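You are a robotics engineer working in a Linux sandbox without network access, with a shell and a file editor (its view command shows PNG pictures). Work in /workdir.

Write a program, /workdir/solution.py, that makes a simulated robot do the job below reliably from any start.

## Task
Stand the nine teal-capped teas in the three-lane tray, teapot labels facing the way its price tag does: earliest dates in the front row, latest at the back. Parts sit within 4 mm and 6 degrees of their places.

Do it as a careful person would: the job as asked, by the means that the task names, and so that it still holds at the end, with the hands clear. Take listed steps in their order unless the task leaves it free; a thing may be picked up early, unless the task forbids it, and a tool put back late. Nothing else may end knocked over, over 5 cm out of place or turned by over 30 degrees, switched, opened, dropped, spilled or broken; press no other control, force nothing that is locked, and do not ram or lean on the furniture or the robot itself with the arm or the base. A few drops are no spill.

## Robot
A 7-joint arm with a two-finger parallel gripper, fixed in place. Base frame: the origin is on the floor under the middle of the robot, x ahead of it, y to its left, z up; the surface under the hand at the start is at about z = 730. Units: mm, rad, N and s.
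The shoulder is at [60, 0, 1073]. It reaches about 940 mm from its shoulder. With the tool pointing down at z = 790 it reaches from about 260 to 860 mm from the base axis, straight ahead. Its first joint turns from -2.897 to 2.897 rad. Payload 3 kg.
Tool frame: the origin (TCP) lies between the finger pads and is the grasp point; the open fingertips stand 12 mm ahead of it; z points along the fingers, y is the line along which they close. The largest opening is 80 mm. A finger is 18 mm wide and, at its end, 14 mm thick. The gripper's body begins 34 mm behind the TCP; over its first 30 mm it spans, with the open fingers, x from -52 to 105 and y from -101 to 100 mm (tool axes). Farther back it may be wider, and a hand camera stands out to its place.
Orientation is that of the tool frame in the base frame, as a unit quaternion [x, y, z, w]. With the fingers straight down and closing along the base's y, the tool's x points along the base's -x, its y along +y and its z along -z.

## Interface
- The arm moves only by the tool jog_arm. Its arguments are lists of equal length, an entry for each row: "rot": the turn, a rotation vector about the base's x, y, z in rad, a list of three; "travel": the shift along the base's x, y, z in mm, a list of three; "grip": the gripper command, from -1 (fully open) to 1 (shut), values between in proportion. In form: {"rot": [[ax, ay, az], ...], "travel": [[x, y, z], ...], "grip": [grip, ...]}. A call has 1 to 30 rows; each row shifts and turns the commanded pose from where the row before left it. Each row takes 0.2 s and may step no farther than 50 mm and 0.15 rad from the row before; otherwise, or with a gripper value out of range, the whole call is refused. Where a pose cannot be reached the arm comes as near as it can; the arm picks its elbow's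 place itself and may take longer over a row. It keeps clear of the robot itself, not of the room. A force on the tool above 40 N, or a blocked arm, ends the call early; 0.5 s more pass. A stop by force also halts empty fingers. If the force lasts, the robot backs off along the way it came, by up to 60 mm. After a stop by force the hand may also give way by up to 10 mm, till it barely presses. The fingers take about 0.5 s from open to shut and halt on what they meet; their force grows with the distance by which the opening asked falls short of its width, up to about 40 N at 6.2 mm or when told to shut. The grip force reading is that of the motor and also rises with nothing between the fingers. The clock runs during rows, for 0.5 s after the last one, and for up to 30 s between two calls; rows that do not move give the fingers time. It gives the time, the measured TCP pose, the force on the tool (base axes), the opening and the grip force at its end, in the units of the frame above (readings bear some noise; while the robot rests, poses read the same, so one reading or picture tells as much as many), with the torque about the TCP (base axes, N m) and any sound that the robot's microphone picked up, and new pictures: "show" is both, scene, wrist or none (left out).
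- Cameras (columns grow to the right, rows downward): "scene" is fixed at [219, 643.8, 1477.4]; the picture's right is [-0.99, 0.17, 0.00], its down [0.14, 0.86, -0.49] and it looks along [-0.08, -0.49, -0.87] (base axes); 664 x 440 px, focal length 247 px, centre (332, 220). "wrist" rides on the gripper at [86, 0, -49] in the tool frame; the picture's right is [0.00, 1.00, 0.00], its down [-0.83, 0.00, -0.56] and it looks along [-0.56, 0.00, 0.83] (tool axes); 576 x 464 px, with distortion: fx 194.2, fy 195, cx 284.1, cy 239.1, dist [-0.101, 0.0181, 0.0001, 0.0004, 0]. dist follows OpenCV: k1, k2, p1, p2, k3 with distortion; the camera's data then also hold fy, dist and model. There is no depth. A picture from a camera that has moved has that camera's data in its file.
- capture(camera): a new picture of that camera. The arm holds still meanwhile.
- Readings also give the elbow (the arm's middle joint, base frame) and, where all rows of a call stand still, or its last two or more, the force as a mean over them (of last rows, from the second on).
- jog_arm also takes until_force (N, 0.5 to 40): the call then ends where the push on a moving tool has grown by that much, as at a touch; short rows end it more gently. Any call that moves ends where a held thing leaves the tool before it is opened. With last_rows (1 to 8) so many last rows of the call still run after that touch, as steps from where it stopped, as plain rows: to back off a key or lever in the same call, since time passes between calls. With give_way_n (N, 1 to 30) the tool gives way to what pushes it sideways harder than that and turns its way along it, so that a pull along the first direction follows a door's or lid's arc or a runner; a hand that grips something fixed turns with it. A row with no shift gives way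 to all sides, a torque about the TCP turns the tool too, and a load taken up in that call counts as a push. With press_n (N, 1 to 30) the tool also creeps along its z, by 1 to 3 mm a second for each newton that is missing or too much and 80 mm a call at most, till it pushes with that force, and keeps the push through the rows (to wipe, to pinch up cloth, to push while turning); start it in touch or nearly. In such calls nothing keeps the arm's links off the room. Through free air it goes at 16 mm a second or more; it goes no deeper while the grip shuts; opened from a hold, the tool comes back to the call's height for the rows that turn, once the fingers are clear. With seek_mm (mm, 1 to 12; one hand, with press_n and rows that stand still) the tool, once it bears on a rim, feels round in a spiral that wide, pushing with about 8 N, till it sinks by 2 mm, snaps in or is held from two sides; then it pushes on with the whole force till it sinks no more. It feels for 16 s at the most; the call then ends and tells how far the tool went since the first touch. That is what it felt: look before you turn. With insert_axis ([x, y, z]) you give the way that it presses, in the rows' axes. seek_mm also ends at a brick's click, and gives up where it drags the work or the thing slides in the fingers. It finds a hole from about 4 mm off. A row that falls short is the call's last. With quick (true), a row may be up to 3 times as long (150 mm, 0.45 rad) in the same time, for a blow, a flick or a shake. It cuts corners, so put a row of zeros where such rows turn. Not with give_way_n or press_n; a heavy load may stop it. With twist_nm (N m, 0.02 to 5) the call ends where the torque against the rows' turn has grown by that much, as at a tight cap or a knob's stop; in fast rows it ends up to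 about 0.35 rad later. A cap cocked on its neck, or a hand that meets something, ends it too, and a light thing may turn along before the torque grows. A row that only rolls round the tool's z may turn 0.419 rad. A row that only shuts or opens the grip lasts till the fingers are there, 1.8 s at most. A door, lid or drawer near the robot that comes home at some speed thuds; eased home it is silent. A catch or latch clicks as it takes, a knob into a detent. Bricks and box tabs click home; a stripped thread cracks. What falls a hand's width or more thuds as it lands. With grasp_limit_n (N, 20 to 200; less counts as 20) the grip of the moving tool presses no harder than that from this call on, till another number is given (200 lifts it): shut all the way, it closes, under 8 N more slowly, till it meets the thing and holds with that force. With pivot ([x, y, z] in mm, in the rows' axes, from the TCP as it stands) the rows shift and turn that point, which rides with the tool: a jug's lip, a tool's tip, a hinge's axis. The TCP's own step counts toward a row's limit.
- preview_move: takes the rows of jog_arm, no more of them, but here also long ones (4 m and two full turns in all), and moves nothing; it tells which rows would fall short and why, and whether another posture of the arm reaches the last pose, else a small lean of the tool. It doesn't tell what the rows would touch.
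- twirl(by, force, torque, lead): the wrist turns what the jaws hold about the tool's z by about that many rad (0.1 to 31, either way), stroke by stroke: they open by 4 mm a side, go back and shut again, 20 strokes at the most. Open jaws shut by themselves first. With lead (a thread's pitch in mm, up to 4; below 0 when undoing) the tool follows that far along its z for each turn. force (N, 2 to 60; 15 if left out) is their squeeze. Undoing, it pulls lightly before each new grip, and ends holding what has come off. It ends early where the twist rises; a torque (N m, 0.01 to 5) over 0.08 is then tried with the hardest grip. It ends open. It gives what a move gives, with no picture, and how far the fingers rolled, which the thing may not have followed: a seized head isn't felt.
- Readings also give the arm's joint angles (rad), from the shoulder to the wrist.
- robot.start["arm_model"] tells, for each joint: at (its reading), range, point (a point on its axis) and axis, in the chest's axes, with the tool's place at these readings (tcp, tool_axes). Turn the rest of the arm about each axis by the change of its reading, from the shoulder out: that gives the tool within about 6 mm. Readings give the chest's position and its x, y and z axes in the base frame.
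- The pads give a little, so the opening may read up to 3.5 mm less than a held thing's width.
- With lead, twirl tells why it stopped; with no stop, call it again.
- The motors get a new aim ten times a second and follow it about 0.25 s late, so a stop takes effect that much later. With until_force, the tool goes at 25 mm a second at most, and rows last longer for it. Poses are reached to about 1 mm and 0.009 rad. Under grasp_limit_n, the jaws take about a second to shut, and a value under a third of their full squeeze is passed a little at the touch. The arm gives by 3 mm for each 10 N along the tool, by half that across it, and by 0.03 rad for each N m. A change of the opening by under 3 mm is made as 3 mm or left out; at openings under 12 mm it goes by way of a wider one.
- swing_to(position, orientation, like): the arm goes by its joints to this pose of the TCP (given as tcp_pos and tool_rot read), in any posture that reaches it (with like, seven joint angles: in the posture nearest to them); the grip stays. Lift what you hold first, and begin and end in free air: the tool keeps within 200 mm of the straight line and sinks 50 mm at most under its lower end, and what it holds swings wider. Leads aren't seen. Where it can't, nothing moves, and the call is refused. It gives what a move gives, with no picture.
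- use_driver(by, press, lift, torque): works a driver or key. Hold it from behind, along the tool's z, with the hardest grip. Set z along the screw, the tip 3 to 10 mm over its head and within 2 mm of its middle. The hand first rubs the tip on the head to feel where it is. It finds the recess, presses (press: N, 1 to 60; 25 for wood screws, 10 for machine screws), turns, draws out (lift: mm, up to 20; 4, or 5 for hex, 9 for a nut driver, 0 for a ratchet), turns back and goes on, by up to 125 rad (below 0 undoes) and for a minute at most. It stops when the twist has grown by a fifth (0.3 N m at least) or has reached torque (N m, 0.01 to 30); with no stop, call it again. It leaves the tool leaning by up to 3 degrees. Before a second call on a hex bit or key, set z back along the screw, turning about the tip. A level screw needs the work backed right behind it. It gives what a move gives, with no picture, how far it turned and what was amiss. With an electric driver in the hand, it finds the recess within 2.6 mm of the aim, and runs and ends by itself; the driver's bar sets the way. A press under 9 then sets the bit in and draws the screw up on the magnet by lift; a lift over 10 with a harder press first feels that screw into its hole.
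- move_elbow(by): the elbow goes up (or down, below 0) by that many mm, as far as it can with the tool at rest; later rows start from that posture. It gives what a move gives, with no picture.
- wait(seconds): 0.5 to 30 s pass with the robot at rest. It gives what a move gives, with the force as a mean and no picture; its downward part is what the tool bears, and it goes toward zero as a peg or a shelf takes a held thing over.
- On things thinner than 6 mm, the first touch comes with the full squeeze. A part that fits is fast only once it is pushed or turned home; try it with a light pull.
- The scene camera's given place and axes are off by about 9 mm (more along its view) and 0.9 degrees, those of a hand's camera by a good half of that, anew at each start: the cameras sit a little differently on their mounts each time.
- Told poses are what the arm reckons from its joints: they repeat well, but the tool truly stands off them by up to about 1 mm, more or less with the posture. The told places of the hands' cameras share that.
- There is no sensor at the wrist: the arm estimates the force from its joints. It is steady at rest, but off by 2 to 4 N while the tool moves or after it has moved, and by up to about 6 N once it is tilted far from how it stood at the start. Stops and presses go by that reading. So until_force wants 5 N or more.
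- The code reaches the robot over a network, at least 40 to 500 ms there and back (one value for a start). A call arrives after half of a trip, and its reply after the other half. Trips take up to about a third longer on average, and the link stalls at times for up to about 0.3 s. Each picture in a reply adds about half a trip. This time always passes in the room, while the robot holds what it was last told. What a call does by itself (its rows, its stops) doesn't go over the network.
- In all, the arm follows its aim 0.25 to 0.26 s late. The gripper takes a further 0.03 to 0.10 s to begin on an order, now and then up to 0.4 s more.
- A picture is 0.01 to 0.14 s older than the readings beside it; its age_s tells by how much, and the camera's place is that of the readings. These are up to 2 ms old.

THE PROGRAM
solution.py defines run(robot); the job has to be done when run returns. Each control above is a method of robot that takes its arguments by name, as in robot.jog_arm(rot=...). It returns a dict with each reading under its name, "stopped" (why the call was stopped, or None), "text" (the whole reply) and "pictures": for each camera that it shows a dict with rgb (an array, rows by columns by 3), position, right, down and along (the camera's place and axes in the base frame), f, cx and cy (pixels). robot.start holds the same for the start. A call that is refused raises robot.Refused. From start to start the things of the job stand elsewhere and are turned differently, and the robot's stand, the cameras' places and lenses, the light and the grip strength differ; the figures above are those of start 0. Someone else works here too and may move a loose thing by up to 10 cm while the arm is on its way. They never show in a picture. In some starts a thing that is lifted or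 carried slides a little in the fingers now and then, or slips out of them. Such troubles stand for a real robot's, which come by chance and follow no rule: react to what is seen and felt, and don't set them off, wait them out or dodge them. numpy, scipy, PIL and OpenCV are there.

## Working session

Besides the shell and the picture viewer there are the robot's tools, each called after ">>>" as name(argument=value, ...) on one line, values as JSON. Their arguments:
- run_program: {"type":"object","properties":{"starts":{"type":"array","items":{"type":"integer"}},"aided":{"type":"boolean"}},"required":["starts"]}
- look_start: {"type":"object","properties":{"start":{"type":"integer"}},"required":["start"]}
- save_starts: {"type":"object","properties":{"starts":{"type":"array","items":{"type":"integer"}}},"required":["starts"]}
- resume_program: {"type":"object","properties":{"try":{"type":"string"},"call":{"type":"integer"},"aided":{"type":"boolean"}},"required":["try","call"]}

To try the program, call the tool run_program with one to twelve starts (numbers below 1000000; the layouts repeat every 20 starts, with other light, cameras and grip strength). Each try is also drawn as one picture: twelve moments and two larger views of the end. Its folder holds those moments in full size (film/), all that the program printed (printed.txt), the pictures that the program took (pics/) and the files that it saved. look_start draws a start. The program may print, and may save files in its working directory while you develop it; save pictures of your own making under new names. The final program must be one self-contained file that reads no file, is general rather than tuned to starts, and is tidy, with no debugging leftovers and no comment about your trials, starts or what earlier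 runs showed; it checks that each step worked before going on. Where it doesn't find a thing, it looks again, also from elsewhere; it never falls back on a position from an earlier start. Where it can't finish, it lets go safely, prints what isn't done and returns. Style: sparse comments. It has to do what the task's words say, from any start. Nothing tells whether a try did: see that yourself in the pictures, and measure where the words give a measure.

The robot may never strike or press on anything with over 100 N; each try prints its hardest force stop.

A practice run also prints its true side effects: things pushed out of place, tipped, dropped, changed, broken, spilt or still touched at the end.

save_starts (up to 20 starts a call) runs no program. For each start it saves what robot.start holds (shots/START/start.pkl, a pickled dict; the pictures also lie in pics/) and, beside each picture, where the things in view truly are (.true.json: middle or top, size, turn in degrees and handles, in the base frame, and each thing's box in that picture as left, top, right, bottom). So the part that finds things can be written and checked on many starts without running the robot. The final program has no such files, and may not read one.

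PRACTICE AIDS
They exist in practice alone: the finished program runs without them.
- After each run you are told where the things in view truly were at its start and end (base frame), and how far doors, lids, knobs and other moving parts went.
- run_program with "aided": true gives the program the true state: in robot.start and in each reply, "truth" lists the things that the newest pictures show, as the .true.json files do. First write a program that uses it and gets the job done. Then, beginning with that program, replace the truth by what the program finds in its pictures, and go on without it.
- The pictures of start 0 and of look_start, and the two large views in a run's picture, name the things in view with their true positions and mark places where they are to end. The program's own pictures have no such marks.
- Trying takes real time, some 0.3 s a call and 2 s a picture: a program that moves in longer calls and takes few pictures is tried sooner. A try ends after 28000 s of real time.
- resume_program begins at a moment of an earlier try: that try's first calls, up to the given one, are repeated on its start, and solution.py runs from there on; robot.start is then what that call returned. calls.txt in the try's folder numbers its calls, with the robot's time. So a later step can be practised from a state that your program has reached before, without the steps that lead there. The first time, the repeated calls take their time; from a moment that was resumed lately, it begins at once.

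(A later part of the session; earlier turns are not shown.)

```bash
cd /workdir && ls . dev runs parts && wc -l parts/*.py && cat dev/build.sh && cat parts/a_view.py parts/b_bottle.py
```

```text
.:
__pycache__
dev
parts
pics
runs
shots
solution.py
start0

dev:
ba.py
base.py
build.sh
col.py
dates0.py
dates1.py
drop.py
ev.py
hook.py
lib.py
m.png
m2.png
meas.py
meas2.py
mont.py
mounts.py
scene0.png
scene12.png
scene18.png
scene6.png
story.py
survey.py
t1.py
t2.py
t3.py
t4.py
t5.py
t6.py
t7.py
t8.py
t9.py
wrist0.png
wrist12.png
wrist18.png
wrist6.png

parts:
a_view.py
b_bottle.py
c_tray.py
d_date.py
e_plan.py
f_arm.py
g_job.py

runs:
002_start1
003_start0
004_start0
005_start10
005_start12
005_start18
005_start9
006_start12
007_start9
008_start0
008_start1
008_start12
008_start13
008_start2
008_start3
008_start4
008_start7
009_start22
009_start25
009_start28
  289 parts/a_view.py
  187 parts/b_bottle.py
  103 parts/c_tray.py
  130 parts/d_date.py
  210 parts/e_plan.py
   82 parts/f_arm.py
  427 parts/g_job.py
 1428 total
#!/bin/bash
cd /workdir
if [ "$1" = final ]; then cat parts/*.py | grep -v '^ *DEBUG(' > solution.py; else cat parts/*.py dev/hook.py $2 > solution.py; fi
python -m py_compile solution.py && wc -l solution.py
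"""Stand nine teas in the three-lane tray, labels to the front, sorted by expiry date."""
from dataclasses import dataclass
from functools import lru_cache
from itertools import combinations, product

import cv2
import numpy as np
from scipy.ndimage import gaussian_filter, maximum_filter
from scipy.optimize import least_squares, linear_sum_assignment
from scipy.sparse.csgraph import dijkstra
from scipy.spatial.transform import Rotation

COUNT = 9
TABLE = 730.0
UP = np.array([0.0, 0.0, 1.0])

# Bottle, in mm from its foot; its x axis points through the teapot label.
HEIGHT, RADIUS = 149.5, 29.2
CAP_R, CAP_RIM_R, CAP_LOW, CAP_MID = 19.0, 18.4, 129.1, 139.5
LABEL_LOW, LABEL_TOP, FRONT_BAND, BACK_BAND = 25.0, 105.0, 83.5, 92.2
FRONT_HALF, BACK_HALF = np.radians(67.7), np.radians(49.3)
POT_Z, POT_HALF_HEIGHT, POT_HALF = 58.8, 11.0, np.radians(24.4)
HULL = np.array([(18, 29), (36, 30), (54, 30), (72, 30), (88, 30), (100, 30), (120, 20), (139, 22)], float)

# Tray, in mm from the middle of its floor; x runs across the lanes, y away from the price tag.
TRAY_FLOOR, WALL_HEIGHT, HALF_LENGTH = 8.8, 31.0, 91.5
LANE_PITCH, ROW_PITCH, RIB_PITCH = 65.0, 60.4, 8.0
RIBS = np.array([lane * LANE_PITCH + k * RIB_PITCH for lane in (-1, 0, 1) for k in range(-3, 4)])
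WALLS = LANE_PITCH * np.array([-1.5, -0.5, 0.5, 1.5])


# ---------------------------------------------------------------- geometry

def norm(v):
    return np.linalg.norm(v, axis=-1)


def unit(v):
    return v / (norm(v)[..., None] + 1e-12)


def wrap(angle):
    return (angle + np.pi) % (2 * np.pi) - np.pi


def xyz(x, y, z):
    return np.stack(np.broadcast_arrays(x, y, z), -1).astype(float)


def ring(angle, radius=1.0, z=0.0):
    return xyz(radius * np.cos(angle), radius * np.sin(angle), z)


def at_height(point, z):
    return np.array([point[0], point[1], z])


def apart(a, b):
    return norm((a - b)[..., :2])


def heading(v):
    return np.arctan2(v[..., 1], v[..., 0])


def turn(rotvec):
    return cv2.Rodrigues(np.asarray(rotvec, float))[0]


def rotvec(matrix):
    return Rotation.from_matrix(matrix).as_rotvec()


def swing(a, b):
    """The shortest rotation vector that takes direction a to direction b."""
    axis = np.cross(a, b)
    return unit(axis) * np.arctan2(norm(axis), a @ b)


@dataclass(frozen=True, eq=False)
class Pose:
    p: np.ndarray
    R: np.ndarray

    def __call__(self, points):
        return np.asarray(points, float) @ self.R.T + self.p

    def __matmul__(self, other):
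        return Pose(self(other.p), self.R @ other.R)

    def local(self, points):
        return (points - self.p) @ self.R

    def inverse(self):
        return Pose(-self.p @ self.R, self.R.T)

    def moved(self, shift, rotation=(0, 0, 0), about=None):
        about, R = self.p if about is None else about, turn(rotation)
        return Pose(about + R @ (self.p - about) + shift, R @ self.R)

    @property
    def yaw(self):
        return heading(self.R[:, 0])

    @property
    def axis(self):
        return self.R[:, 2]


def upright(point, yaw=0.0):
    return Pose(np.array(point, float), turn(UP * yaw))


def raised_to(pose, z):
    return Pose(at_height(pose.p, z), pose.R)


def matches(a, b, shift, degrees):
    return apart(a.p, b.p) < shift and norm(rotvec(a.R @ b.R.T)) < np.radians(degrees)


def cap_of(pose):
    return pose(UP * CAP_MID)


def stands(pose):
    return pose.axis[2] > np.cos(np.radians(4))


def hull_of(bottles):
    """Centres and radii of balls that fill these bottle poses."""
    centres = np.reshape([pose(HULL[:, :1] * UP) for pose in bottles], (-1, 3))
    return centres, np.tile(HULL[:, 1], len(bottles))


def clearance(balls, other_balls):
    (centres, radii), (other_centres, other_radii) = balls, other_balls
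    return (norm(centres[:, None] - other_centres) - radii[:, None] - other_radii).min(initial=np.inf)


def gap_between(bottles, others):
    return clearance(hull_of(bottles), hull_of(others))


def hidden(points, eye, bottles):
    rays, lengths = unit(points - eye).astype(np.float32), norm(points - eye).astype(np.float32)
    centres, radii = hull_of(bottles)
    along = rays @ (centres - eye).T.astype(np.float32)
    grazing = np.sqrt(np.maximum(norm(centres - eye) ** 2 - (radii + 1.5) ** 2, 0)).astype(np.float32)
    return ((along > grazing) & (grazing < lengths[..., None])).any(-1)


# ---------------------------------------------------------------- pictures

class View:
    """A picture with its camera model and colour channels."""

    def __init__(self, picture, mount, tool=None, opening=80.0):
        axes = np.array([picture["right"], picture["down"], picture["along"]], float).T
        self.told = Pose(np.array(picture["position"], float), Rotation.from_matrix(axes).as_matrix())
        self.focal = np.array([picture["f"], picture.get("fy", picture["f"])])
        self.centre = np.array([picture["cx"], picture["cy"]]) - 0.5
        self.dist = picture.get("dist", np.zeros(5))
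        self.size = np.array(picture["rgb"].shape[1::-1])
        self.tool = tool
        self.set_mount(mount)
        self.free = self._hand_mask(opening)
        r, g, b = cv2.split(self._balanced(np.asarray(picture["rgb"], np.float32)))
        self.grey = 0.3 * r + 0.59 * g + 0.11 * b
        self.cool = np.minimum(g, b) - r - 1.5 * np.maximum(b - 1.15 * g, 0)
        r, g, b, cool = (cv2.GaussianBlur(c, (0, 0), 0.8) for c in (r, g, b, self.cool))
        level = np.maximum(r, g) + 10
        self.teal = cool / level
        self.yellow = (g - b - np.abs(r - g)) / level
        self.red = (r - g - np.abs(g - b)) / level

    def set_mount(self, mount):
        self.camera = self.told @ Pose(mount[:3], turn(mount[3:]))

    def _hand_mask(self, opening):
        free = np.zeros(self.size[::-1], np.uint8)
        free[3:-3, 3:-3] = 1
        if self.tool is not None:
            free[int(self.project(self.tool([24, 0, -34]))[1]):] = 0
            for side, (tip, root) in product((-1, 1), (((0, 15, 13), (0, 20, -10)), ((3, 20, -8), (4, 44, -40)))):
                corners = [(x, side * (opening / 2 + y), z) for x in (-11, 11) for *ys, z in (tip, root) for y in ys]
                cv2.fillConvexPoly(free, cv2.convexHull(self.project(self.tool(corners)).astype(np.int32)), 0)
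        return free.astype(np.float32)

    def _balanced(self, rgb):
        pixels = rgb[self.free > 0][::7] + 1
        pale = pixels[pixels.min(1) >= min(0.7, np.median(pixels.min(1) / pixels.max(1))) * pixels.max(1)]
        white = np.median(pale[pale[:, 1] >= np.percentile(pale[:, 1], 60)], 0)
        return rgb * (150 / white)

    def pixel(self, q):
        """Pixels of points that are given in the camera's axes."""
        k1, k2, p1, p2, k3 = self.dist
        depth = np.maximum(q[..., 2], 0.2 * norm(q[..., :2]) + 1e-6)
        x, y = q[..., 0] / depth, q[..., 1] / depth
        r2 = x * x + y * y
        k = 1 + r2 * (k1 + r2 * (k2 + r2 * k3))
        bent = [x * k + 2 * p1 * x * y + p2 * (r2 + 2 * x * x), y * k + p1 * (r2 + 2 * y * y) + 2 * p2 * x * y]
        return np.stack(bent, -1) * self.focal + self.centre

    def project(self, points):
        return self.pixel(self.camera.local(points))

    def sample(self, channel, points, method=cv2.INTER_LINEAR):
        return pick(channel, self.project(points), method)

    def sees(self, points, bottles=()):
        return (self.sample(self.free, points) > 0.99) & ~hidden(points, self.camera.p, bottles)


def pick(channel, pixels, method=cv2.INTER_LINEAR):
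    grid = pixels.astype(np.float32).reshape(-1, pixels.shape[-2] if pixels.ndim > 1 and pixels.size else 1, 2)
    values = cv2.remap(channel, grid, None, method) if grid.size else np.zeros(0)
    return values.reshape(pixels.shape[:-1])


def blur(image, sigma):
    return cv2.GaussianBlur(image.astype(np.float32), (0, 0), sigma)


def plane(frame, half, step):
    ticks = np.arange(-half, half + step / 2, step)
    return frame(xyz(*np.meshgrid(ticks, ticks), 0))


class Edges:
    """Model edges (point, tangent, outward) matched to the nearest fall of a channel in a view."""

    def __init__(self, view, pose, model, channel, reach, least):
        points, tangents, outward = model
        pixels = view.project(pose(points))
        normals = unit(view.project(pose(points + 0.5 * tangents)) - pixels)[:, ::-1] * [1, -1]
        normals *= np.sign(((view.project(pose(points + 0.5 * outward)) - pixels) * normals).sum(1))[:, None]
        steps = np.arange(-reach - 2, reach + 2.1, 0.5)
        line = pixels[:, None] + steps[:, None] * normals[:, None]
        side = normals[:, None, ::-1] * [1, -1]
        profile = sum(pick(channel, line + k * side) for k in (-1, 0, 1)) / 3
        fall = (profile[:, :-6] + profile[:, 1:-5] - profile[:, 5:-1] - profile[:, 6:]) / 2
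        before, peak, after = fall[:, :-2], fall[:, 1:-1], fall[:, 2:]
        offsets = steps[4:-4]
        merit = np.where((peak >= before) & (peak > after) & (peak > least), peak, 0)
        best = np.arange(len(points)), (merit * (1 - 0.5 * (offsets / reach) ** 2)).argmax(1)
        bend = np.minimum(before[best] - 2 * peak[best] + after[best], -1e-6)
        offset = offsets[best[1]] + 0.25 * (before[best] - after[best]) / bend
        found = merit[best] > 0
        self.view, self.sought = view, len(points)
        self.points, self.normals = points[found], normals[found]
        self.pixels = (pixels + offset[:, None] * normals)[found]

    def errors(self, pose):
        return ((self.view.project(pose(self.points)) - self.pixels) * self.normals).sum(1)


def soften(errors):
    return np.sign(errors) * np.sqrt(np.log1p((errors / 0.6) ** 2))


def fit_pose(find_edges, start, spread, reaches, about=None, axes=np.eye(3)):
    """Refine a pose within its spread (3 shifts, 3 turns); gives the pose and the share of edges that agree."""
    def pose_at(x):
        return start.moved(axes @ (x * spread)[:3], axes @ (x * spread)[3:], about)

    def errors(x):
        pose = pose_at(x)
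        return np.concatenate([e.errors(pose) for e in edges])

    x = np.zeros(6)
    for reach in reaches:
        edges = find_edges(pose_at(x), reach)
        if sum(len(e.points) for e in edges) < 8:
            return start, 0.0
        scale = max(1.0, reach / 3)
        x = least_squares(lambda x: np.r_[soften(errors(x) / scale), x], x, ftol=1e-3, max_nfev=20).x
    return pose_at(x), (np.abs(errors(x)) < 1.2).sum() / sum(e.sought for e in edges)


def select(model, keep):
    return [part[keep] for part in model]


def join(*models):
    return [np.concatenate(parts) for parts in zip(*(np.broadcast_arrays(*model) for model in models))]


# ---------------------------------------------------------------- finding bottles

def cap_edges(view, pose, reach, others=()):
    eye = pose.local(view.camera.p)
    angles = np.linspace(0, 2 * np.pi, 40, endpoint=False)
    facing = ring(angles) @ eye > CAP_R
    parts = []
    for z, up in ((HEIGHT, 1), (CAP_LOW, -1)):
        rim = angles[facing != ((eye[2] - z) * up > 0)]
        parts.append((ring(rim, CAP_RIM_R, z), ring(rim + np.pi / 2), ring(rim, 1, up)))
    for side in (-1, 1):
        if norm(eye[:2]) > 3 * CAP_R:
            angle = heading(eye) + side * np.arccos(CAP_R / norm(eye[:2]))
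            parts.append((ring(angle, CAP_R, np.linspace(CAP_LOW + 4, HEIGHT - 3, 4)), UP, ring(angle)))
    model = join(*parts)
    seen = view.sees(pose(model[0] + 2 * model[2]), others)
    return Edges(view, pose, select(model, seen), view.cool, reach, 6)


def label_edges(view, pose, reach, others=()):
    borders = []
    for middle, half, band in ((0, FRONT_HALF, FRONT_BAND), (np.pi, BACK_HALF, BACK_BAND)):
        for side in (-1, 1):
            angle = middle + side * half
            borders.append((ring(angle, RADIUS, np.arange(LABEL_LOW + 4, 100, 3)), UP, side * ring(angle + np.pi / 2)))
        arc = middle + np.arange(0.08 - half, half - 0.07, 0.1)
        borders += [(ring(arc, RADIUS, z), ring(arc + np.pi / 2), -UP) for z in (LABEL_LOW, band)]
    t = np.radians(np.r_[-50:61:10, 120:161:10, 200:231:10])
    arc, z = POT_HALF * np.cos(t), POT_Z + POT_HALF_HEIGHT * np.sin(t)
    pot = ring(arc, RADIUS, z), ring(arc + np.pi / 2, -np.sin(t), np.cos(t)), -ring(arc + np.pi / 2, np.cos(t), np.sin(t))
    eye, edges = pose.local(view.camera.p), []
    for model, channel, least in ((join(*borders), view.cool, 4), (pot, view.grey, 8)):
        flat = model[0] * [1, 1, 0]
        facing = (unit(flat) * unit(eye - model[0])).sum(1) > 0.14
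        edges.append(Edges(view, pose, select(model, facing & view.sees(pose(model[0]), others)), channel, reach, least))
    return edges


def fit_bottle(views, start, spread, others=(), reaches=(5, 3), axes=np.eye(3)):
    def find_edges(pose, reach):
        return [e for v in views for e in [cap_edges(v, pose, reach, others)] + label_edges(v, pose, reach, others)]
    return fit_pose(find_edges, start, np.array(spread), reaches, cap_of(start), axes)


def fit_cap(view, start, reaches=(6, 3, 2)):
    spread = np.array([20, 20, 8, 0, 0, 0])
    return fit_pose(lambda pose, reach: [cap_edges(view, pose, reach)], start, spread, reaches)


def cap_in_sight(view, pose, others=()):
    rim = pose(ring(np.arange(8) * np.pi / 4, CAP_R + 3, HEIGHT))
    return unit(view.camera.p - cap_of(pose))[2] > 0.5 and view.sees(rim, others).all()


def teal_discs(view):
    """Rough poses of standing bottles, from teal patches that are as large as a cap."""
    step = 3.0
    half = min(1.9 * (view.camera.p[2] - TABLE - CAP_MID), 1100)
    grid = plane(upright(at_height(view.camera.p, TABLE + 5 + CAP_MID)), half, step)
    teal = view.sample(((view.teal > 0.2) * view.free).astype(np.float32), grid)
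    score = blur(teal, 10 / step)
    peaks = (score > 0.7) & (score >= cv2.dilate(score, np.ones((15, 15))))
    return [upright(point - UP * CAP_MID) for point in grid[peaks]]


def standing_caps(view):
    caps = []
    for rough in teal_discs(view):
        if cap_in_sight(view, rough):
            pose, support = fit_cap(view, rough)
            if support > 0.65 and -25 < pose.p[2] - TABLE < 40 and all(apart(pose.p, c.p) > 30 for c in caps):
                caps.append(pose)
    return caps


def group_sightings(views, radius):
    """Lists of (view, pose) that show the same standing bottle."""
    groups = []
    for view in views:
        for pose in standing_caps(view):
            gaps = [apart(np.mean([p.p for _, p in group], 0), pose.p) for group in groups]
            if gaps and min(gaps) < radius:
                groups[np.argmin(gaps)].append((view, pose))
            else:
                groups.append([(view, pose)])
    return groups


def label_turn(views, pose, others=()):
    """The turn about the bottle's axis that lays the labels best on what is seen, and its lead over other turns."""
    angles, z = np.meshgrid(np.radians(np.arange(0, 360, 3)), np.arange(LABEL_LOW + 6, LABEL_TOP - 3, 3))
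    points, normals = pose(ring(angles, RADIUS, z)), ring(angles) @ pose.R.T
    front, back = np.abs(wrap(angles)) < FRONT_HALF, np.abs(wrap(angles - np.pi)) < BACK_HALF
    band = (front & (z > FRONT_BAND)) | (back & (z > BACK_BAND))
    pot = np.hypot(wrap(angles) / POT_HALF, (z - POT_Z) / POT_HALF_HEIGHT) < 1
    colour, shade = (np.array([np.roll(pattern, k, 1) for k in range(z.shape[1])]) for pattern in
                     (0.3 * (front | back) + 0.22 * band - 0.4, -0.5 * band - 0.7 * pot))
    misfit = np.full(z.shape[1], 1e-3)
    for view in views:
        ray = view.camera.p - points
        weight = np.clip((unit(ray) * normals).sum(-1) - 0.12, 0, 1) / norm(ray) * view.sees(points, others)
        light = np.log(view.sample(view.grey, points) + 5) - shade
        light -= (light * weight).sum(1, keepdims=True) / (weight.sum(0) + 1e-9)
        tint = view.sample(view.teal, points) - colour
        misfit += (weight * (np.minimum(tint ** 2, 0.12) + np.minimum(light ** 2, 0.3))).sum((1, 2))
    best = angles[0, misfit.argmin()]
    return wrap(best), misfit[np.abs(wrap(angles[0] - best)) > 0.6].min() / misfit.min()


def measure_bottle(views, pose, others, turn_known=True):
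    twist, lead = label_turn(views, pose, others)
    start = pose.moved(0, pose.axis * twist) if lead > 1.3 or not turn_known else pose
    return fit_bottle(views, start, (3, 3, 3, 0, 0, 0.06), others, axes=pose.R)


def measure_held(view, expected, others):
    """The held bottle's pose: as expected, unless one that has slid or swung in the fingers fits clearly better."""
    pose, support = fit_bottle([view], expected, (0.3, 0.3, 0.3, 0.02, 0.03, 0.1), others, (5, 3), view.tool.R)
    swings = np.arange(-1.6, 1.7, 0.16) if support < 0.55 else [0.0]
    starts = [expected.moved(0, view.tool.R[:, 1] * angle, view.tool.p) for angle in swings]
    loose = [fit_bottle([view], start, (4, 0.7, 6, 0.02, 0.15, 0.15), others, (14, 6, 3), view.tool.R) for start in starts]
    best = max(loose, key=lambda fit: fit[1])
    return best if best[1] > support + 0.1 else (pose, support)


def nearest_views(views, point):
    return sorted(views, key=lambda view: norm(view.camera.p - point) + 1e3 * (not view.sees(point)))[:6]


def standing_bottles(views, known=()):
    rough = []
    for group in sorted(group_sightings(views, 14), key=len, reverse=True):
        pose = upright(np.median([p.p for _, p in group], 0))
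        expected = sum(cap_in_sight(view, pose, rough) for view in views)
        if len(group) >= max(2, 0.5 * expected) and all(apart(pose.p, other.p) > 36 for other in rough):
            rough.append(pose)
    bottles = []
    for cap in rough:
        near, others = nearest_views(views, cap_of(cap)), [other for other in rough if other is not cap]
        yaws = [old.yaw for old in known if apart(old.p, cap.p) < 8 and stands(old)]
        pose, support = measure_bottle(near, upright(cap.p, yaws[0] if yaws else 0.0), others, bool(yaws))
        leaning, leaning_support = fit_bottle(near, pose, (3, 3, 3, 0.1, 0.1, 0.06), others, (8, 5, 3))
        DEBUG('standing', [pose], support, leaning_support, np.degrees(np.arccos(leaning.axis[2])).round(1))
        if leaning_support > max(support + 0.15, 0.6) and not stands(leaning):
            bottles.append(leaning)
        elif support > 0.55:
            bottles.append(pose)
    return bottles


def colour_vote(views, channel, points, others):
    """From -1 to 1: how much the views that see each point agree that it has this colour."""
    total, count = 0.0, 1.0
    for view in views:
        seen = view.sees(points, others)
        total = total + seen * np.clip(10 * view.sample(getattr(view, channel), points) - 1.7, -1, 1)
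        count = count + seen
    return total / count


def fallen_bottle(views, centre, others):
    """The pose of a bottle that lies or leans somewhere round the centre, or None."""
    views = nearest_views(views, at_height(centre, TABLE + RADIUS))
    grid = np.array([plane(upright(at_height(centre, TABLE + z)), 270, 6) for z in range(20, 180, 8)])
    teal = gaussian_filter(np.array([colour_vote(views, "teal", layer, others) for layer in grid]), (1.0, 1.3, 1.3))
    peaks = (teal == maximum_filter(teal, 5)) & (teal > 0.1)
    turns = np.array([turn(ring(azimuth, tilt)) for tilt in np.radians(np.arange(7, 125, 7))
                      for azimuth in np.radians(np.arange(0, 360, 6))])
    tea = np.vstack([ring(np.arange(8) * np.pi / 4, 21, z - CAP_MID) for z in (8, 18, 110)])
    fits = []
    for cap in grid[peaks][np.argsort(-teal[peaks])[:5]]:
        points = cap + tea @ turns.transpose(0, 2, 1)
        score = colour_vote(views, "yellow", points, others).mean(1) - 2 * (points[..., 2].min(1) < TABLE - 4)
        for _ in range(2):
            R = turns[score.argmax()]
            score[turns[:, :, 2] @ R[:, 2] > 0.96] = -9
            pose = Pose(cap - R[:, 2] * CAP_MID, R)
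            for reaches in ((8, 5), (5, 3, 3)):
                pose = pose.moved(0, pose.axis * label_turn(views, pose, others)[0])
                pose, support = fit_bottle(views, pose, (8, 8, 8, 0.15, 0.15, 0.15), others, reaches)
            DEBUG('fallen', [pose], support)
            if gap_between([pose], others) > -12:
                fits.append((support, pose))
    support, pose = max(fits, key=lambda fit: fit[0], default=(0, None))
    return pose if support > 0.55 else None
```

```bash
cd /workdir && cat parts/g_job.py
```

```text
# ---------------------------------------------------------------- the job

SLOTS = [(lane, row) for lane in (0, -1, 1) for row in (0, 1, -1)]
ROUNDS = 20
SURE = np.array([1.0, 6.0, 1.0])


class Bottle:
    def __init__(self, pose):
        self.pose = pose
        self.evidence = [np.zeros(len(texts)) for texts, _ in FIELDS]
        self.readings = self.placings = 0

    @property
    def dated(self):
        lead = margins(self.evidence)
        return (lead >= SURE).all() or (self.readings >= 2 and lead[1] >= SURE[1]) or (self.readings >= 4 and lead[1] > 1)


def cluster_centres(points):
    points, centres = np.reshape(points, (-1, 3)), []
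    while len(points):
        near = apart(points, points[apart(points, points.mean(0)).argmax()]) < 250
        centres.append(points[near].mean(0))
        points = points[~near]
    return sorted(centres, key=bearing)


class Job:
    def __init__(self, robot):
        self.robot, self.arm = robot, Arm(robot)
        self.mount = np.zeros(6)
        self.tray = self.view = self.grasp = None
        self.bottles, self.homes, self.tried = [], [], []

    def poses(self, but=None):
        return [bottle.pose for bottle in self.bottles if bottle is not but]

    def slots(self):
        return [self.tray @ upright((lane * LANE_PITCH, row * ROW_PITCH - 0.3, 0), -np.pi / 2) for lane, row in SLOTS]

    def over_tray(self, point):
        return (np.abs(self.tray.local(point)[:2]) < [WALLS[-1], HALF_LENGTH]).all()

    def free_places(self, but=None):
        places = self.homes + [slot.p for slot in self.slots()]
        return [p for p in places if gap_between([upright(p)], self.poses(but)) > (-2 if self.over_tray(p) else 6)]

    # Looking

    def look(self):
        picture = self.robot.capture(camera="wrist")["pictures"]["wrist"]
        self.view = View(picture, self.mount, self.arm.tool, self.arm.opening)
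        return self.view

    def look_from(self, place, yaw, pitch=0.0):
        roll = wrist_roll(Pose(place, tool_axes(yaw)))
        yaw += np.clip(roll, -ROLL_RANGE, ROLL_RANGE) - roll
        self.arm.travel(within_reach(Pose(place, tool_axes(yaw, pitch))))
        return self.look()

    def look_around(self, spot, offset=0.0, height=SURVEY):
        return [self.look_from(at_height(spot, height), bearing(spot) + ROLL_MIDDLE + offset + roll, -0.1)
                for roll in (-2.1, 0.0, 2.1)]

    def caps_in_scene(self):
        scene = View(self.robot.capture(camera="scene")["pictures"]["scene"], np.zeros(6))
        return [pose.p for pose in teal_discs(scene) if 250 < norm(pose.p[:2]) < 980]

    def locate_tray(self, views, spot, offset):
        for shift in [np.zeros(3), *ring(offset + np.arange(4) * np.pi / 2, 120)]:
            views += self.look_around(spot + shift, offset, HOVER)
            views.append(self.look_from(at_height(spot + shift, HOVER), bearing(spot) + offset, -0.4))
            if self.tray is None:
                self.mount = calibrate(views, self.mount)
            bottles = standing_bottles(views)
            tray = find_tray(views[-4:], spot + shift, bottles)
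            if tray is None:
                continue
            for end in sorted((tray, tray.moved(0, UP * np.pi)), key=lambda end: -end.R[:, 1] @ end.p):
                views.append(self.look_from(at_height(end([0, -95, 0]), HOVER), end.yaw + np.pi / 2))
                if shows_tag(views[-1], end):
                    self.mount = calibrate(views, self.mount, end)
                    return fit_tray(views, end, bottles)[0]
        raise Disturbed("the tray with its price tag was not found")

    def survey(self, offset):
        """Find the tray and all bottles."""
        self.arm.rise()
        self.arm.set_opening(80)
        spots = cluster_centres([pose.p for pose in self.poses()] or self.caps_in_scene())
        if len(spots) < 2 and self.tray is None:
            here = self.arm.tool.p
            sighted = [pose.p for view in self.look_around(here, offset, SURVEY + 100) for pose in standing_caps(view)]
            self.look_from(ring(bearing(here) - offset, 330, SURVEY + 100), bearing(here))
            spots = cluster_centres(sighted + self.caps_in_scene()) or [here]
        views = [view for spot in spots for view in self.look_around(spot, offset)]
        if self.tray is None:
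            self.tray = self.locate_tray(views, np.mean(spots, 0), offset)
        found = standing_bottles(views, self.poses())
        if len(found) < COUNT:
            found = self.search(views, found, offset)
        DEBUG('found', found, self.tray)
        if len(found) != COUNT:
            raise Disturbed(f"{len(found)} teas were found instead of {COUNT}")
        self.adopt(found)
        self.homes = self.homes or [pose.p for pose in found if stands(pose) and not self.over_tray(pose.p)]

    def search(self, views, found, offset):
        """Look closer where a tea was last or a cap was glimpsed, then farther out."""
        hints = [pose.p for pose in self.poses()] + self.caps_in_scene()
        spots = cluster_centres([p for p in hints if all(apart(p, pose.p) > 45 for pose in found)]) or [self.tray.p]
        fallen = []
        for spot in spots + [spots[0] + self.tray.R @ shift for shift in ([200, 0, 0], [-200, 0, 0], [0, 130, 0])]:
            if stays_inside(spot, DOWN, open_ground(self.homes + spots + [pose.p for pose in found])):
                views += self.look_around(spot, offset + 0.5, HOVER)
            found = [pose for pose in standing_bottles(views, self.poses()) if gap_between([pose], fallen) > -12]
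            while len(found + fallen) < COUNT and (pose := fallen_bottle(views, spot, found + fallen)):
                views += self.look_around(pose(UP * HEIGHT / 2), offset - 0.5, HOVER)
                fallen.append(fallen_bottle(views, pose(UP * HEIGHT / 2), found + fallen) or pose)
            if len(found + fallen) >= COUNT:
                break
        return found + fallen

    def adopt(self, found):
        """Keep what is known of each bottle whose identity is certain."""
        for shift, degrees in ((15, 20), (40, 40), (np.inf, 360)):
            missed = [bottle for bottle in self.bottles if bottle.pose not in found]
            strays = [pose for pose in found if pose not in self.poses()]
            near = np.reshape([matches(b.pose, pose, shift, degrees) for b in missed for pose in strays], (len(missed), len(strays)))
            for i, k in np.argwhere(near):
                if near[i].sum() == near[:, k].sum() == 1:
                    missed[i].pose = strays[k]
        known = {bottle.pose: bottle for bottle in self.bottles}
        self.bottles = [known.get(pose) or Bottle(pose) for pose in found]

    def confirm(self, bottle):
        """Check on a new picture that the bottles under the hand stand as known, and measure this one."""
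        view = self.look()
        for other in self.bottles:
            close = stands(other.pose) and apart(other.pose.p, view.camera.p) < 170
            if close and cap_in_sight(view, other.pose, self.poses(other)):
                pose, support = fit_cap(view, other.pose)
                if support < 0.5 or apart(pose.p, other.pose.p) > 8:
                    raise Disturbed("a tea is not where it was")
        if any(all(apart(cap.p, cap_of(pose)) > 25 for pose in self.poses()) for cap in standing_caps(view)):
            raise Disturbed("a tea stands in a new place")
        if cap_in_sight(view, bottle.pose, self.poses(bottle)):
            pose, support = measure_bottle([view], bottle.pose, self.poses(bottle))
            DEBUG('confirm', [pose], support, (pose.p - bottle.pose.p).round(1), np.degrees(wrap(pose.yaw - bottle.pose.yaw)).round(1))
            if support < 0.4 or not matches(pose, bottle.pose, 8, 15):
                raise Disturbed("a tea does not stand as it did")
            bottle.pose = pose

    # Reading

    def read(self, bottle):
        others = self.poses(bottle)
        tools, qualities = date_views(bottle.pose, others, self.view)
        DEBUG('read', self.bottles.index(bottle), qualities.max(0, initial=0).round(2))
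        if bottle.readings or qualities.max(0, initial=0).min() < 1.05:
            self.carry(bottle, self.reading_pose(bottle))
            self.arm.set_opening(80)
            tools, qualities = date_views(bottle.pose, others, self.look())
        bottle.readings += 1
        for _ in range(min(3, len(tools))):
            wanted = 0.15 + (margins(bottle.evidence) < SURE) * [1, 2, 1]
            best = np.argmax(np.clip(qualities, 0.4, 1.5) @ wanted)
            tool = tools[best]
            DEBUG('view', qualities[best].round(2))
            qualities[[matches(tool, other, 15, 20) for other in tools]] = 0
            self.arm.travel(raised_to(tool, HOVER))
            self.confirm(bottle)
            self.arm.move(tool, step=15.0)
            view = self.look()
            pose, support = fit_bottle([view], bottle.pose, (2, 2, 2, 0, 0, 0.04), others)
            DEBUG('low', [pose], support)
            bottle.evidence = pooled(bottle.evidence, date_evidence(view, pose if support > 0.4 else bottle.pose, others))
            DEBUG('margins', margins(bottle.evidence).round(1))
            if bottle.dated:
                break

    def reading_pose(self, bottle):
        """A pose in which the bottle shows its date to the camera."""
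        def merit(pose):
            best = date_views(pose, self.poses(bottle), self.view)[1].max(0, initial=0)
            return min(best.min(), 1.5) - 0.03 * abs(wrap(pose.yaw - bottle.pose.yaw))

        place = self.parking(bottle).p if self.over_tray(bottle.pose.p) else bottle.pose.p
        return max((upright(place, bottle.pose.yaw + k * np.pi / 4) for k in range(1, 8)), key=merit)

    def parking(self, bottle, suits=lambda pose: True):
        poses = [pose for pose in (upright(p, bottle.pose.yaw) for p in self.free_places()) if suits(pose)]
        if not poses:
            raise Disturbed("there is no room to set a tea aside")
        return min(poses, key=lambda pose: apart(pose.p, bottle.pose.p) + 1e3 * self.over_tray(pose.p))

    # Handling

    def in_hand(self, bottle):
        """Measure where the held bottle is and how it sits in the fingers."""
        if not self.arm.holding:
            raise Disturbed("a tea slipped out of the fingers")
        view = self.look()
        pose, support = measure_held(view, view.tool @ self.grasp.inverse(), self.poses(bottle))
        DEBUG('in_hand', [pose], support, view.tool.local(pose(UP * GRASP_Z)).round(1), np.degrees(rotvec(view.tool.R.T @ pose.R @ self.grasp.R)).round(1))
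        if support > 0.4:
            self.grasp = pose.inverse() @ view.tool
        bottle.pose = view.tool @ self.grasp.inverse()
        return bottle.pose

    def grip(self, bottle):
        self.grasp = bottle.pose.inverse() @ self.arm.aim
        self.arm.set_opening(0)
        if not self.arm.holding:
            raise Disturbed("the fingers missed a tea")

    def carry(self, bottle, goal):
        """Take a standing bottle by its cap and stand it at the goal, low over the table where there is a way."""
        others = self.poses(bottle)
        grasp = choose_grasp(bottle.pose, goal, others)
        self.arm.travel(raised_to(bottle.pose @ grasp, HOVER))
        self.arm.set_opening(OPENING)
        self.arm.move((bottle.pose @ grasp).moved(UP * 50))
        self.confirm(bottle)
        start = bottle.pose
        self.arm.move(start @ grasp, step=12.0)
        self.grip(bottle)
        try:
            if apart(start.p, goal.p) < 10:
                self.arm.move(self.arm.aim.moved(UP * 6), step=5.0)
                self.arm.move(upright(start.p + UP * 6, goal.yaw) @ grasp)
            else:
                self.arm.move(raised_to(start, CARRY_FOOT) @ grasp, step=15.0)
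                self.in_hand(bottle)
                others += [cap for cap in standing_caps(self.view) if all(apart(cap.p, p.p) > 10 for p in self.poses())]
                above = upright(at_height(stand_off(goal.p, others), CARRY_FOOT), goal.yaw)
                end, corners = above @ self.grasp, low_route(start.p, above.p, others, self.tray)
                DEBUG('route', corners)
                if corners is None:
                    self.lift_clear(bottle)
                    self.arm.move(within_reach(raised_to(above, OVER_CAPS) @ self.grasp))
                    self.in_hand(bottle)
                    self.arm.move(above @ self.grasp, step=12.0)
                else:
                    self.arm.move(end, [at_height(corner, end.p[2]) for corner in corners], step=25.0)
            self.set_down(bottle, goal)
        except Disturbed:
            bottle.pose = self.arm.tool @ self.grasp.inverse()
            raise
        self.arm.move(self.arm.aim.moved(UP * 50), step=15.0)
        self.confirm(bottle)

    def lift_clear(self, bottle):
        """Lift the held bottle over all others: straight up as far as the arm reaches, then inward."""
        centres, radii = hull_of([bottle.pose])
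        start = self.arm.aim
        heights = start.p[2] + np.linspace(0, OVER_CAPS - (centres[:, 2] - radii).min() - 10, 9)[1:]
        way = [within_reach(raised_to(start, z)) for z in heights]
        self.arm.move(way[-1], [tool.p for tool in way[:-1]], step=15.0)

    def set_down(self, bottle, goal, slack=0.0):
        pose = self.in_hand(bottle)
        for attempt in range(4):
            height = max(pose.p[2], goal.p[2]) + 4 * (attempt > 0)
            wanted, tool = raised_to(goal, height) @ self.grasp, self.arm.tool
            self.arm.move(self.arm.aim.moved(wanted.p - tool.p, rotvec(wanted.R @ tool.R.T)), step=5.0)
            self.arm.glide(self.arm.aim.moved(UP * (goal.p[2] - 7 - height)), step=4.0, until_force=6 + attempt)
            pose = self.in_hand(bottle)
            DEBUG('touch', (pose.p - goal.p).round(1), np.degrees(rotvec(pose.R @ goal.R.T)).round(1))
            loose = slack + attempt
            if abs(pose.p[2] - goal.p[2]) < 3 + loose and matches(pose, goal, 1.3 + 0.7 * loose, 2 + loose):
                self.arm.set_opening(OPENING)
                bottle.pose = upright(pose.p, pose.yaw)
                return
        raise Disturbed("a tea would not go into its place")

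    def let_go(self):
        """Lower whatever is held until it rests, open the fingers and take the hand clear."""
        if self.arm.holding:
            self.arm.glide(raised_to(self.arm.aim, TABLE + 25), step=4.0, until_force=8)
        if self.arm.grip == 1:
            self.arm.set_opening(np.clip(self.arm.opening + 18, OPENING, 80))
        self.arm.rise()

    # Fallen bottles

    def rests_for(self, bottle, grasp):
        """Where a fallen bottle can be put with this grasp, best first: (cost, pose)."""
        if by_cap(grasp):
            poses = [upright(p, yaw) for p in self.free_places(bottle) for yaw in np.radians(np.arange(0, 360, 20))]
        else:
            tools = [Pose(at_height(p, p[2] + RADIUS + 4), tool_axes(self.tray.yaw + yaw))
                     for p in cluster_centres(self.homes) for yaw in np.radians([-35, 0, 35, 145, 180, 215])]
            poses = [tool @ grasp.inverse() for tool in tools]
            poses = [pose for pose in poses if pose.axis @ (pose.p - self.tray.p) > 0 > pose.axis @ self.tray.R[:, 1] - 0.1]
        others = self.poses(bottle)
        costs = [awkwardness(pose @ grasp) + 0.3 * max(0, 8 - headroom(pose @ grasp, self.tray))
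                 + 0.05 * max(0, 10 - gap_between([pose], others))
                 + 3 * sum(hinders(other, pose, grasp) for other in others) for pose in poses]
        return sorted(zip(costs, poses), key=lambda rest: rest[0])

    def plan_rescue(self, bottle):
        plans = []
        for grasp in fallen_grasps(bottle.pose):
            tool = bottle.pose @ grasp
            if tool.axis[2] > -0.6 or not reachable(tool):
                continue
            cost = (1 + tool.axis[2]) + 0.3 * max(0, 8 - headroom(tool, self.tray))
            cost += sum(in_the_way(other, bottle.pose, grasp) for other in self.poses(bottle))
            cost += 12 * fingers_meet_walls(tool, OPENING, self.tray) if by_cap(grasp) else 6
            cost += 8 * sum(matches(tool, earlier, 15, 12) for earlier in self.tried)
            plans += [(cost + extra / 3, grasp, rest) for extra, rest in self.rests_for(bottle, grasp)[:1]]
        DEBUG('plans', [(round(float(c), 1), round(g.p[2]), round(float(np.arccos(-g.R[2, 2])), 2)) for c, g, r in plans])
        if not plans:
            raise Disturbed("a fallen tea is out of reach")
        return min(plans, key=lambda plan: plan[0])[1:]

    def rescue(self, bottle):
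        """Stand a fallen bottle up, or, where its cap is shut in, lay it in the open first."""
        grasp, rest = self.plan_rescue(bottle)

        def suits(pose):
            return not in_the_way(pose, bottle.pose, grasp) and not hinders(pose, rest, grasp)

        for other in sorted(self.bottles, key=lambda other: apart(other.pose.p, bottle.pose.p)):
            if stands(other.pose) and not suits(other.pose):
                self.carry(other, self.parking(other, suits))
        self.tried.append(bottle.pose @ grasp)
        self.arm.travel(within_reach(raised_to(bottle.pose @ grasp, HOVER)))
        self.arm.set_opening(OPENING if by_cap(grasp) else 76)
        self.confirm(bottle)
        tool = bottle.pose @ grasp
        self.arm.move(tool.moved(UP * 45), step=15.0)
        self.arm.glide(tool, step=4.0, until_force=7)
        if norm(self.arm.tool.p - tool.p) > 22:
            raise Disturbed("the fingers did not get down to a fallen tea")
        self.grip(bottle)
        self.lift_clear(bottle)
        self.in_hand(bottle)
        if by_cap(grasp):
            self.arm.move(within_reach(raised_to(self.arm.aim, OVER_CAPS + GRASP_Z)), step=20.0)
        for _, rest in self.rests_for(bottle, self.grasp)[:40]:
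            above = raised_to(rest @ self.grasp, self.arm.aim.p[2])
            if self.arm.can_pass(above, rest @ self.grasp):
                self.arm.move(above)
                self.in_hand(bottle)
                self.arm.move(raised_to(rest @ self.grasp, above.p[2]))
                self.arm.move(rest.moved(UP * 45) @ self.grasp, step=15.0)
                if by_cap(grasp):
                    self.set_down(bottle, rest, slack=2.0)
                break
        self.let_go()

    # Deciding

    def misplaced(self):
        """(bottle, its slot) for all that are not there yet."""
        dates, slots = decide_dates([bottle.evidence for bottle in self.bottles]), self.slots()
        rows = {row: sorted(dates)[3 * row + 3:3 * row + 6] for row in (-1, 0, 1)}
        gaps = np.array([[apart(slot.p, pose.p) for pose in self.poses()] for slot in slots])
        wrong = np.array([[date not in rows[row] for date in dates] for _, row in SLOTS])
        chosen = [self.bottles[i] for i in linear_sum_assignment(gaps ** 2 + 1e7 * (gaps > 20) + 1e9 * wrong)[1]]
        DEBUG('assign', [date_text(dates[self.bottles.index(b)]) for b in chosen])
        return [(bottle, slot) for bottle, slot in zip(chosen, slots)
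                if not matches(bottle.pose, slot, *((2.5, 4.5) if bottle.placings < 3 else (4, 6)))]

    def fill_tray(self):
        def blockers(bottle, slot):
            return [other for other, _ in moves if other is not bottle and apart(other.pose.p, slot.p) < 2 * RADIUS]

        def urgency(move):
            bottle, slot = move
            others = self.poses(bottle)
            corners = low_route(bottle.pose.p, stand_off(slot.p, others), others, self.tray)
            lane, row = np.round(self.tray.local(slot.p)[:2] / ROW_PITCH)
            return bool(blockers(*move)), abs(lane), abs(row), 9 if corners is None else len(corners)

        for _ in range(3 * COUNT):
            moves = self.misplaced()
            if not moves:
                return
            bottle, slot = min(moves, key=urgency)
            for other in blockers(bottle, slot):
                self.carry(other, self.parking(other))
            self.carry(bottle, slot)
            bottle.placings += 1

    def advance(self):
        """Do the next part of the job; tells whether nothing was left to do."""
        fallen = [bottle for bottle in self.bottles if not stands(bottle.pose)]
        if fallen:
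            self.rescue(max(fallen, key=lambda bottle: bottle.pose(UP * HEIGHT / 2)[2]))
            return False
        for bottle in sorted(self.bottles, key=lambda bottle: bearing(bottle.pose.p)):
            while not bottle.dated:
                if bottle.readings >= 5:
                    raise Disturbed("a date could not be read")
                self.read(bottle)
        done = not self.misplaced()
        self.fill_tray()
        return done

    def work(self):
        """Gives what is left undone, or None."""
        trouble = None
        for attempt in range(ROUNDS):
            try:
                self.survey(0.5 * np.sin(2.4 * attempt))
                if self.advance():
                    return None
                trouble = "some teas are not in their places"
            except (Disturbed, self.robot.Refused) as error:
                trouble = str(error)
                print("Looking again:", trouble)
                DEBUG('TROUBLE', trouble)
                self.let_go()
        return trouble


def run(robot):
    job = Job(robot)
    try:
        trouble = job.work()
    finally:
        job.let_go()
    print(f"Not done: {trouble}." if trouble else "All nine teas stand in the tray, earliest dates in front.")
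```

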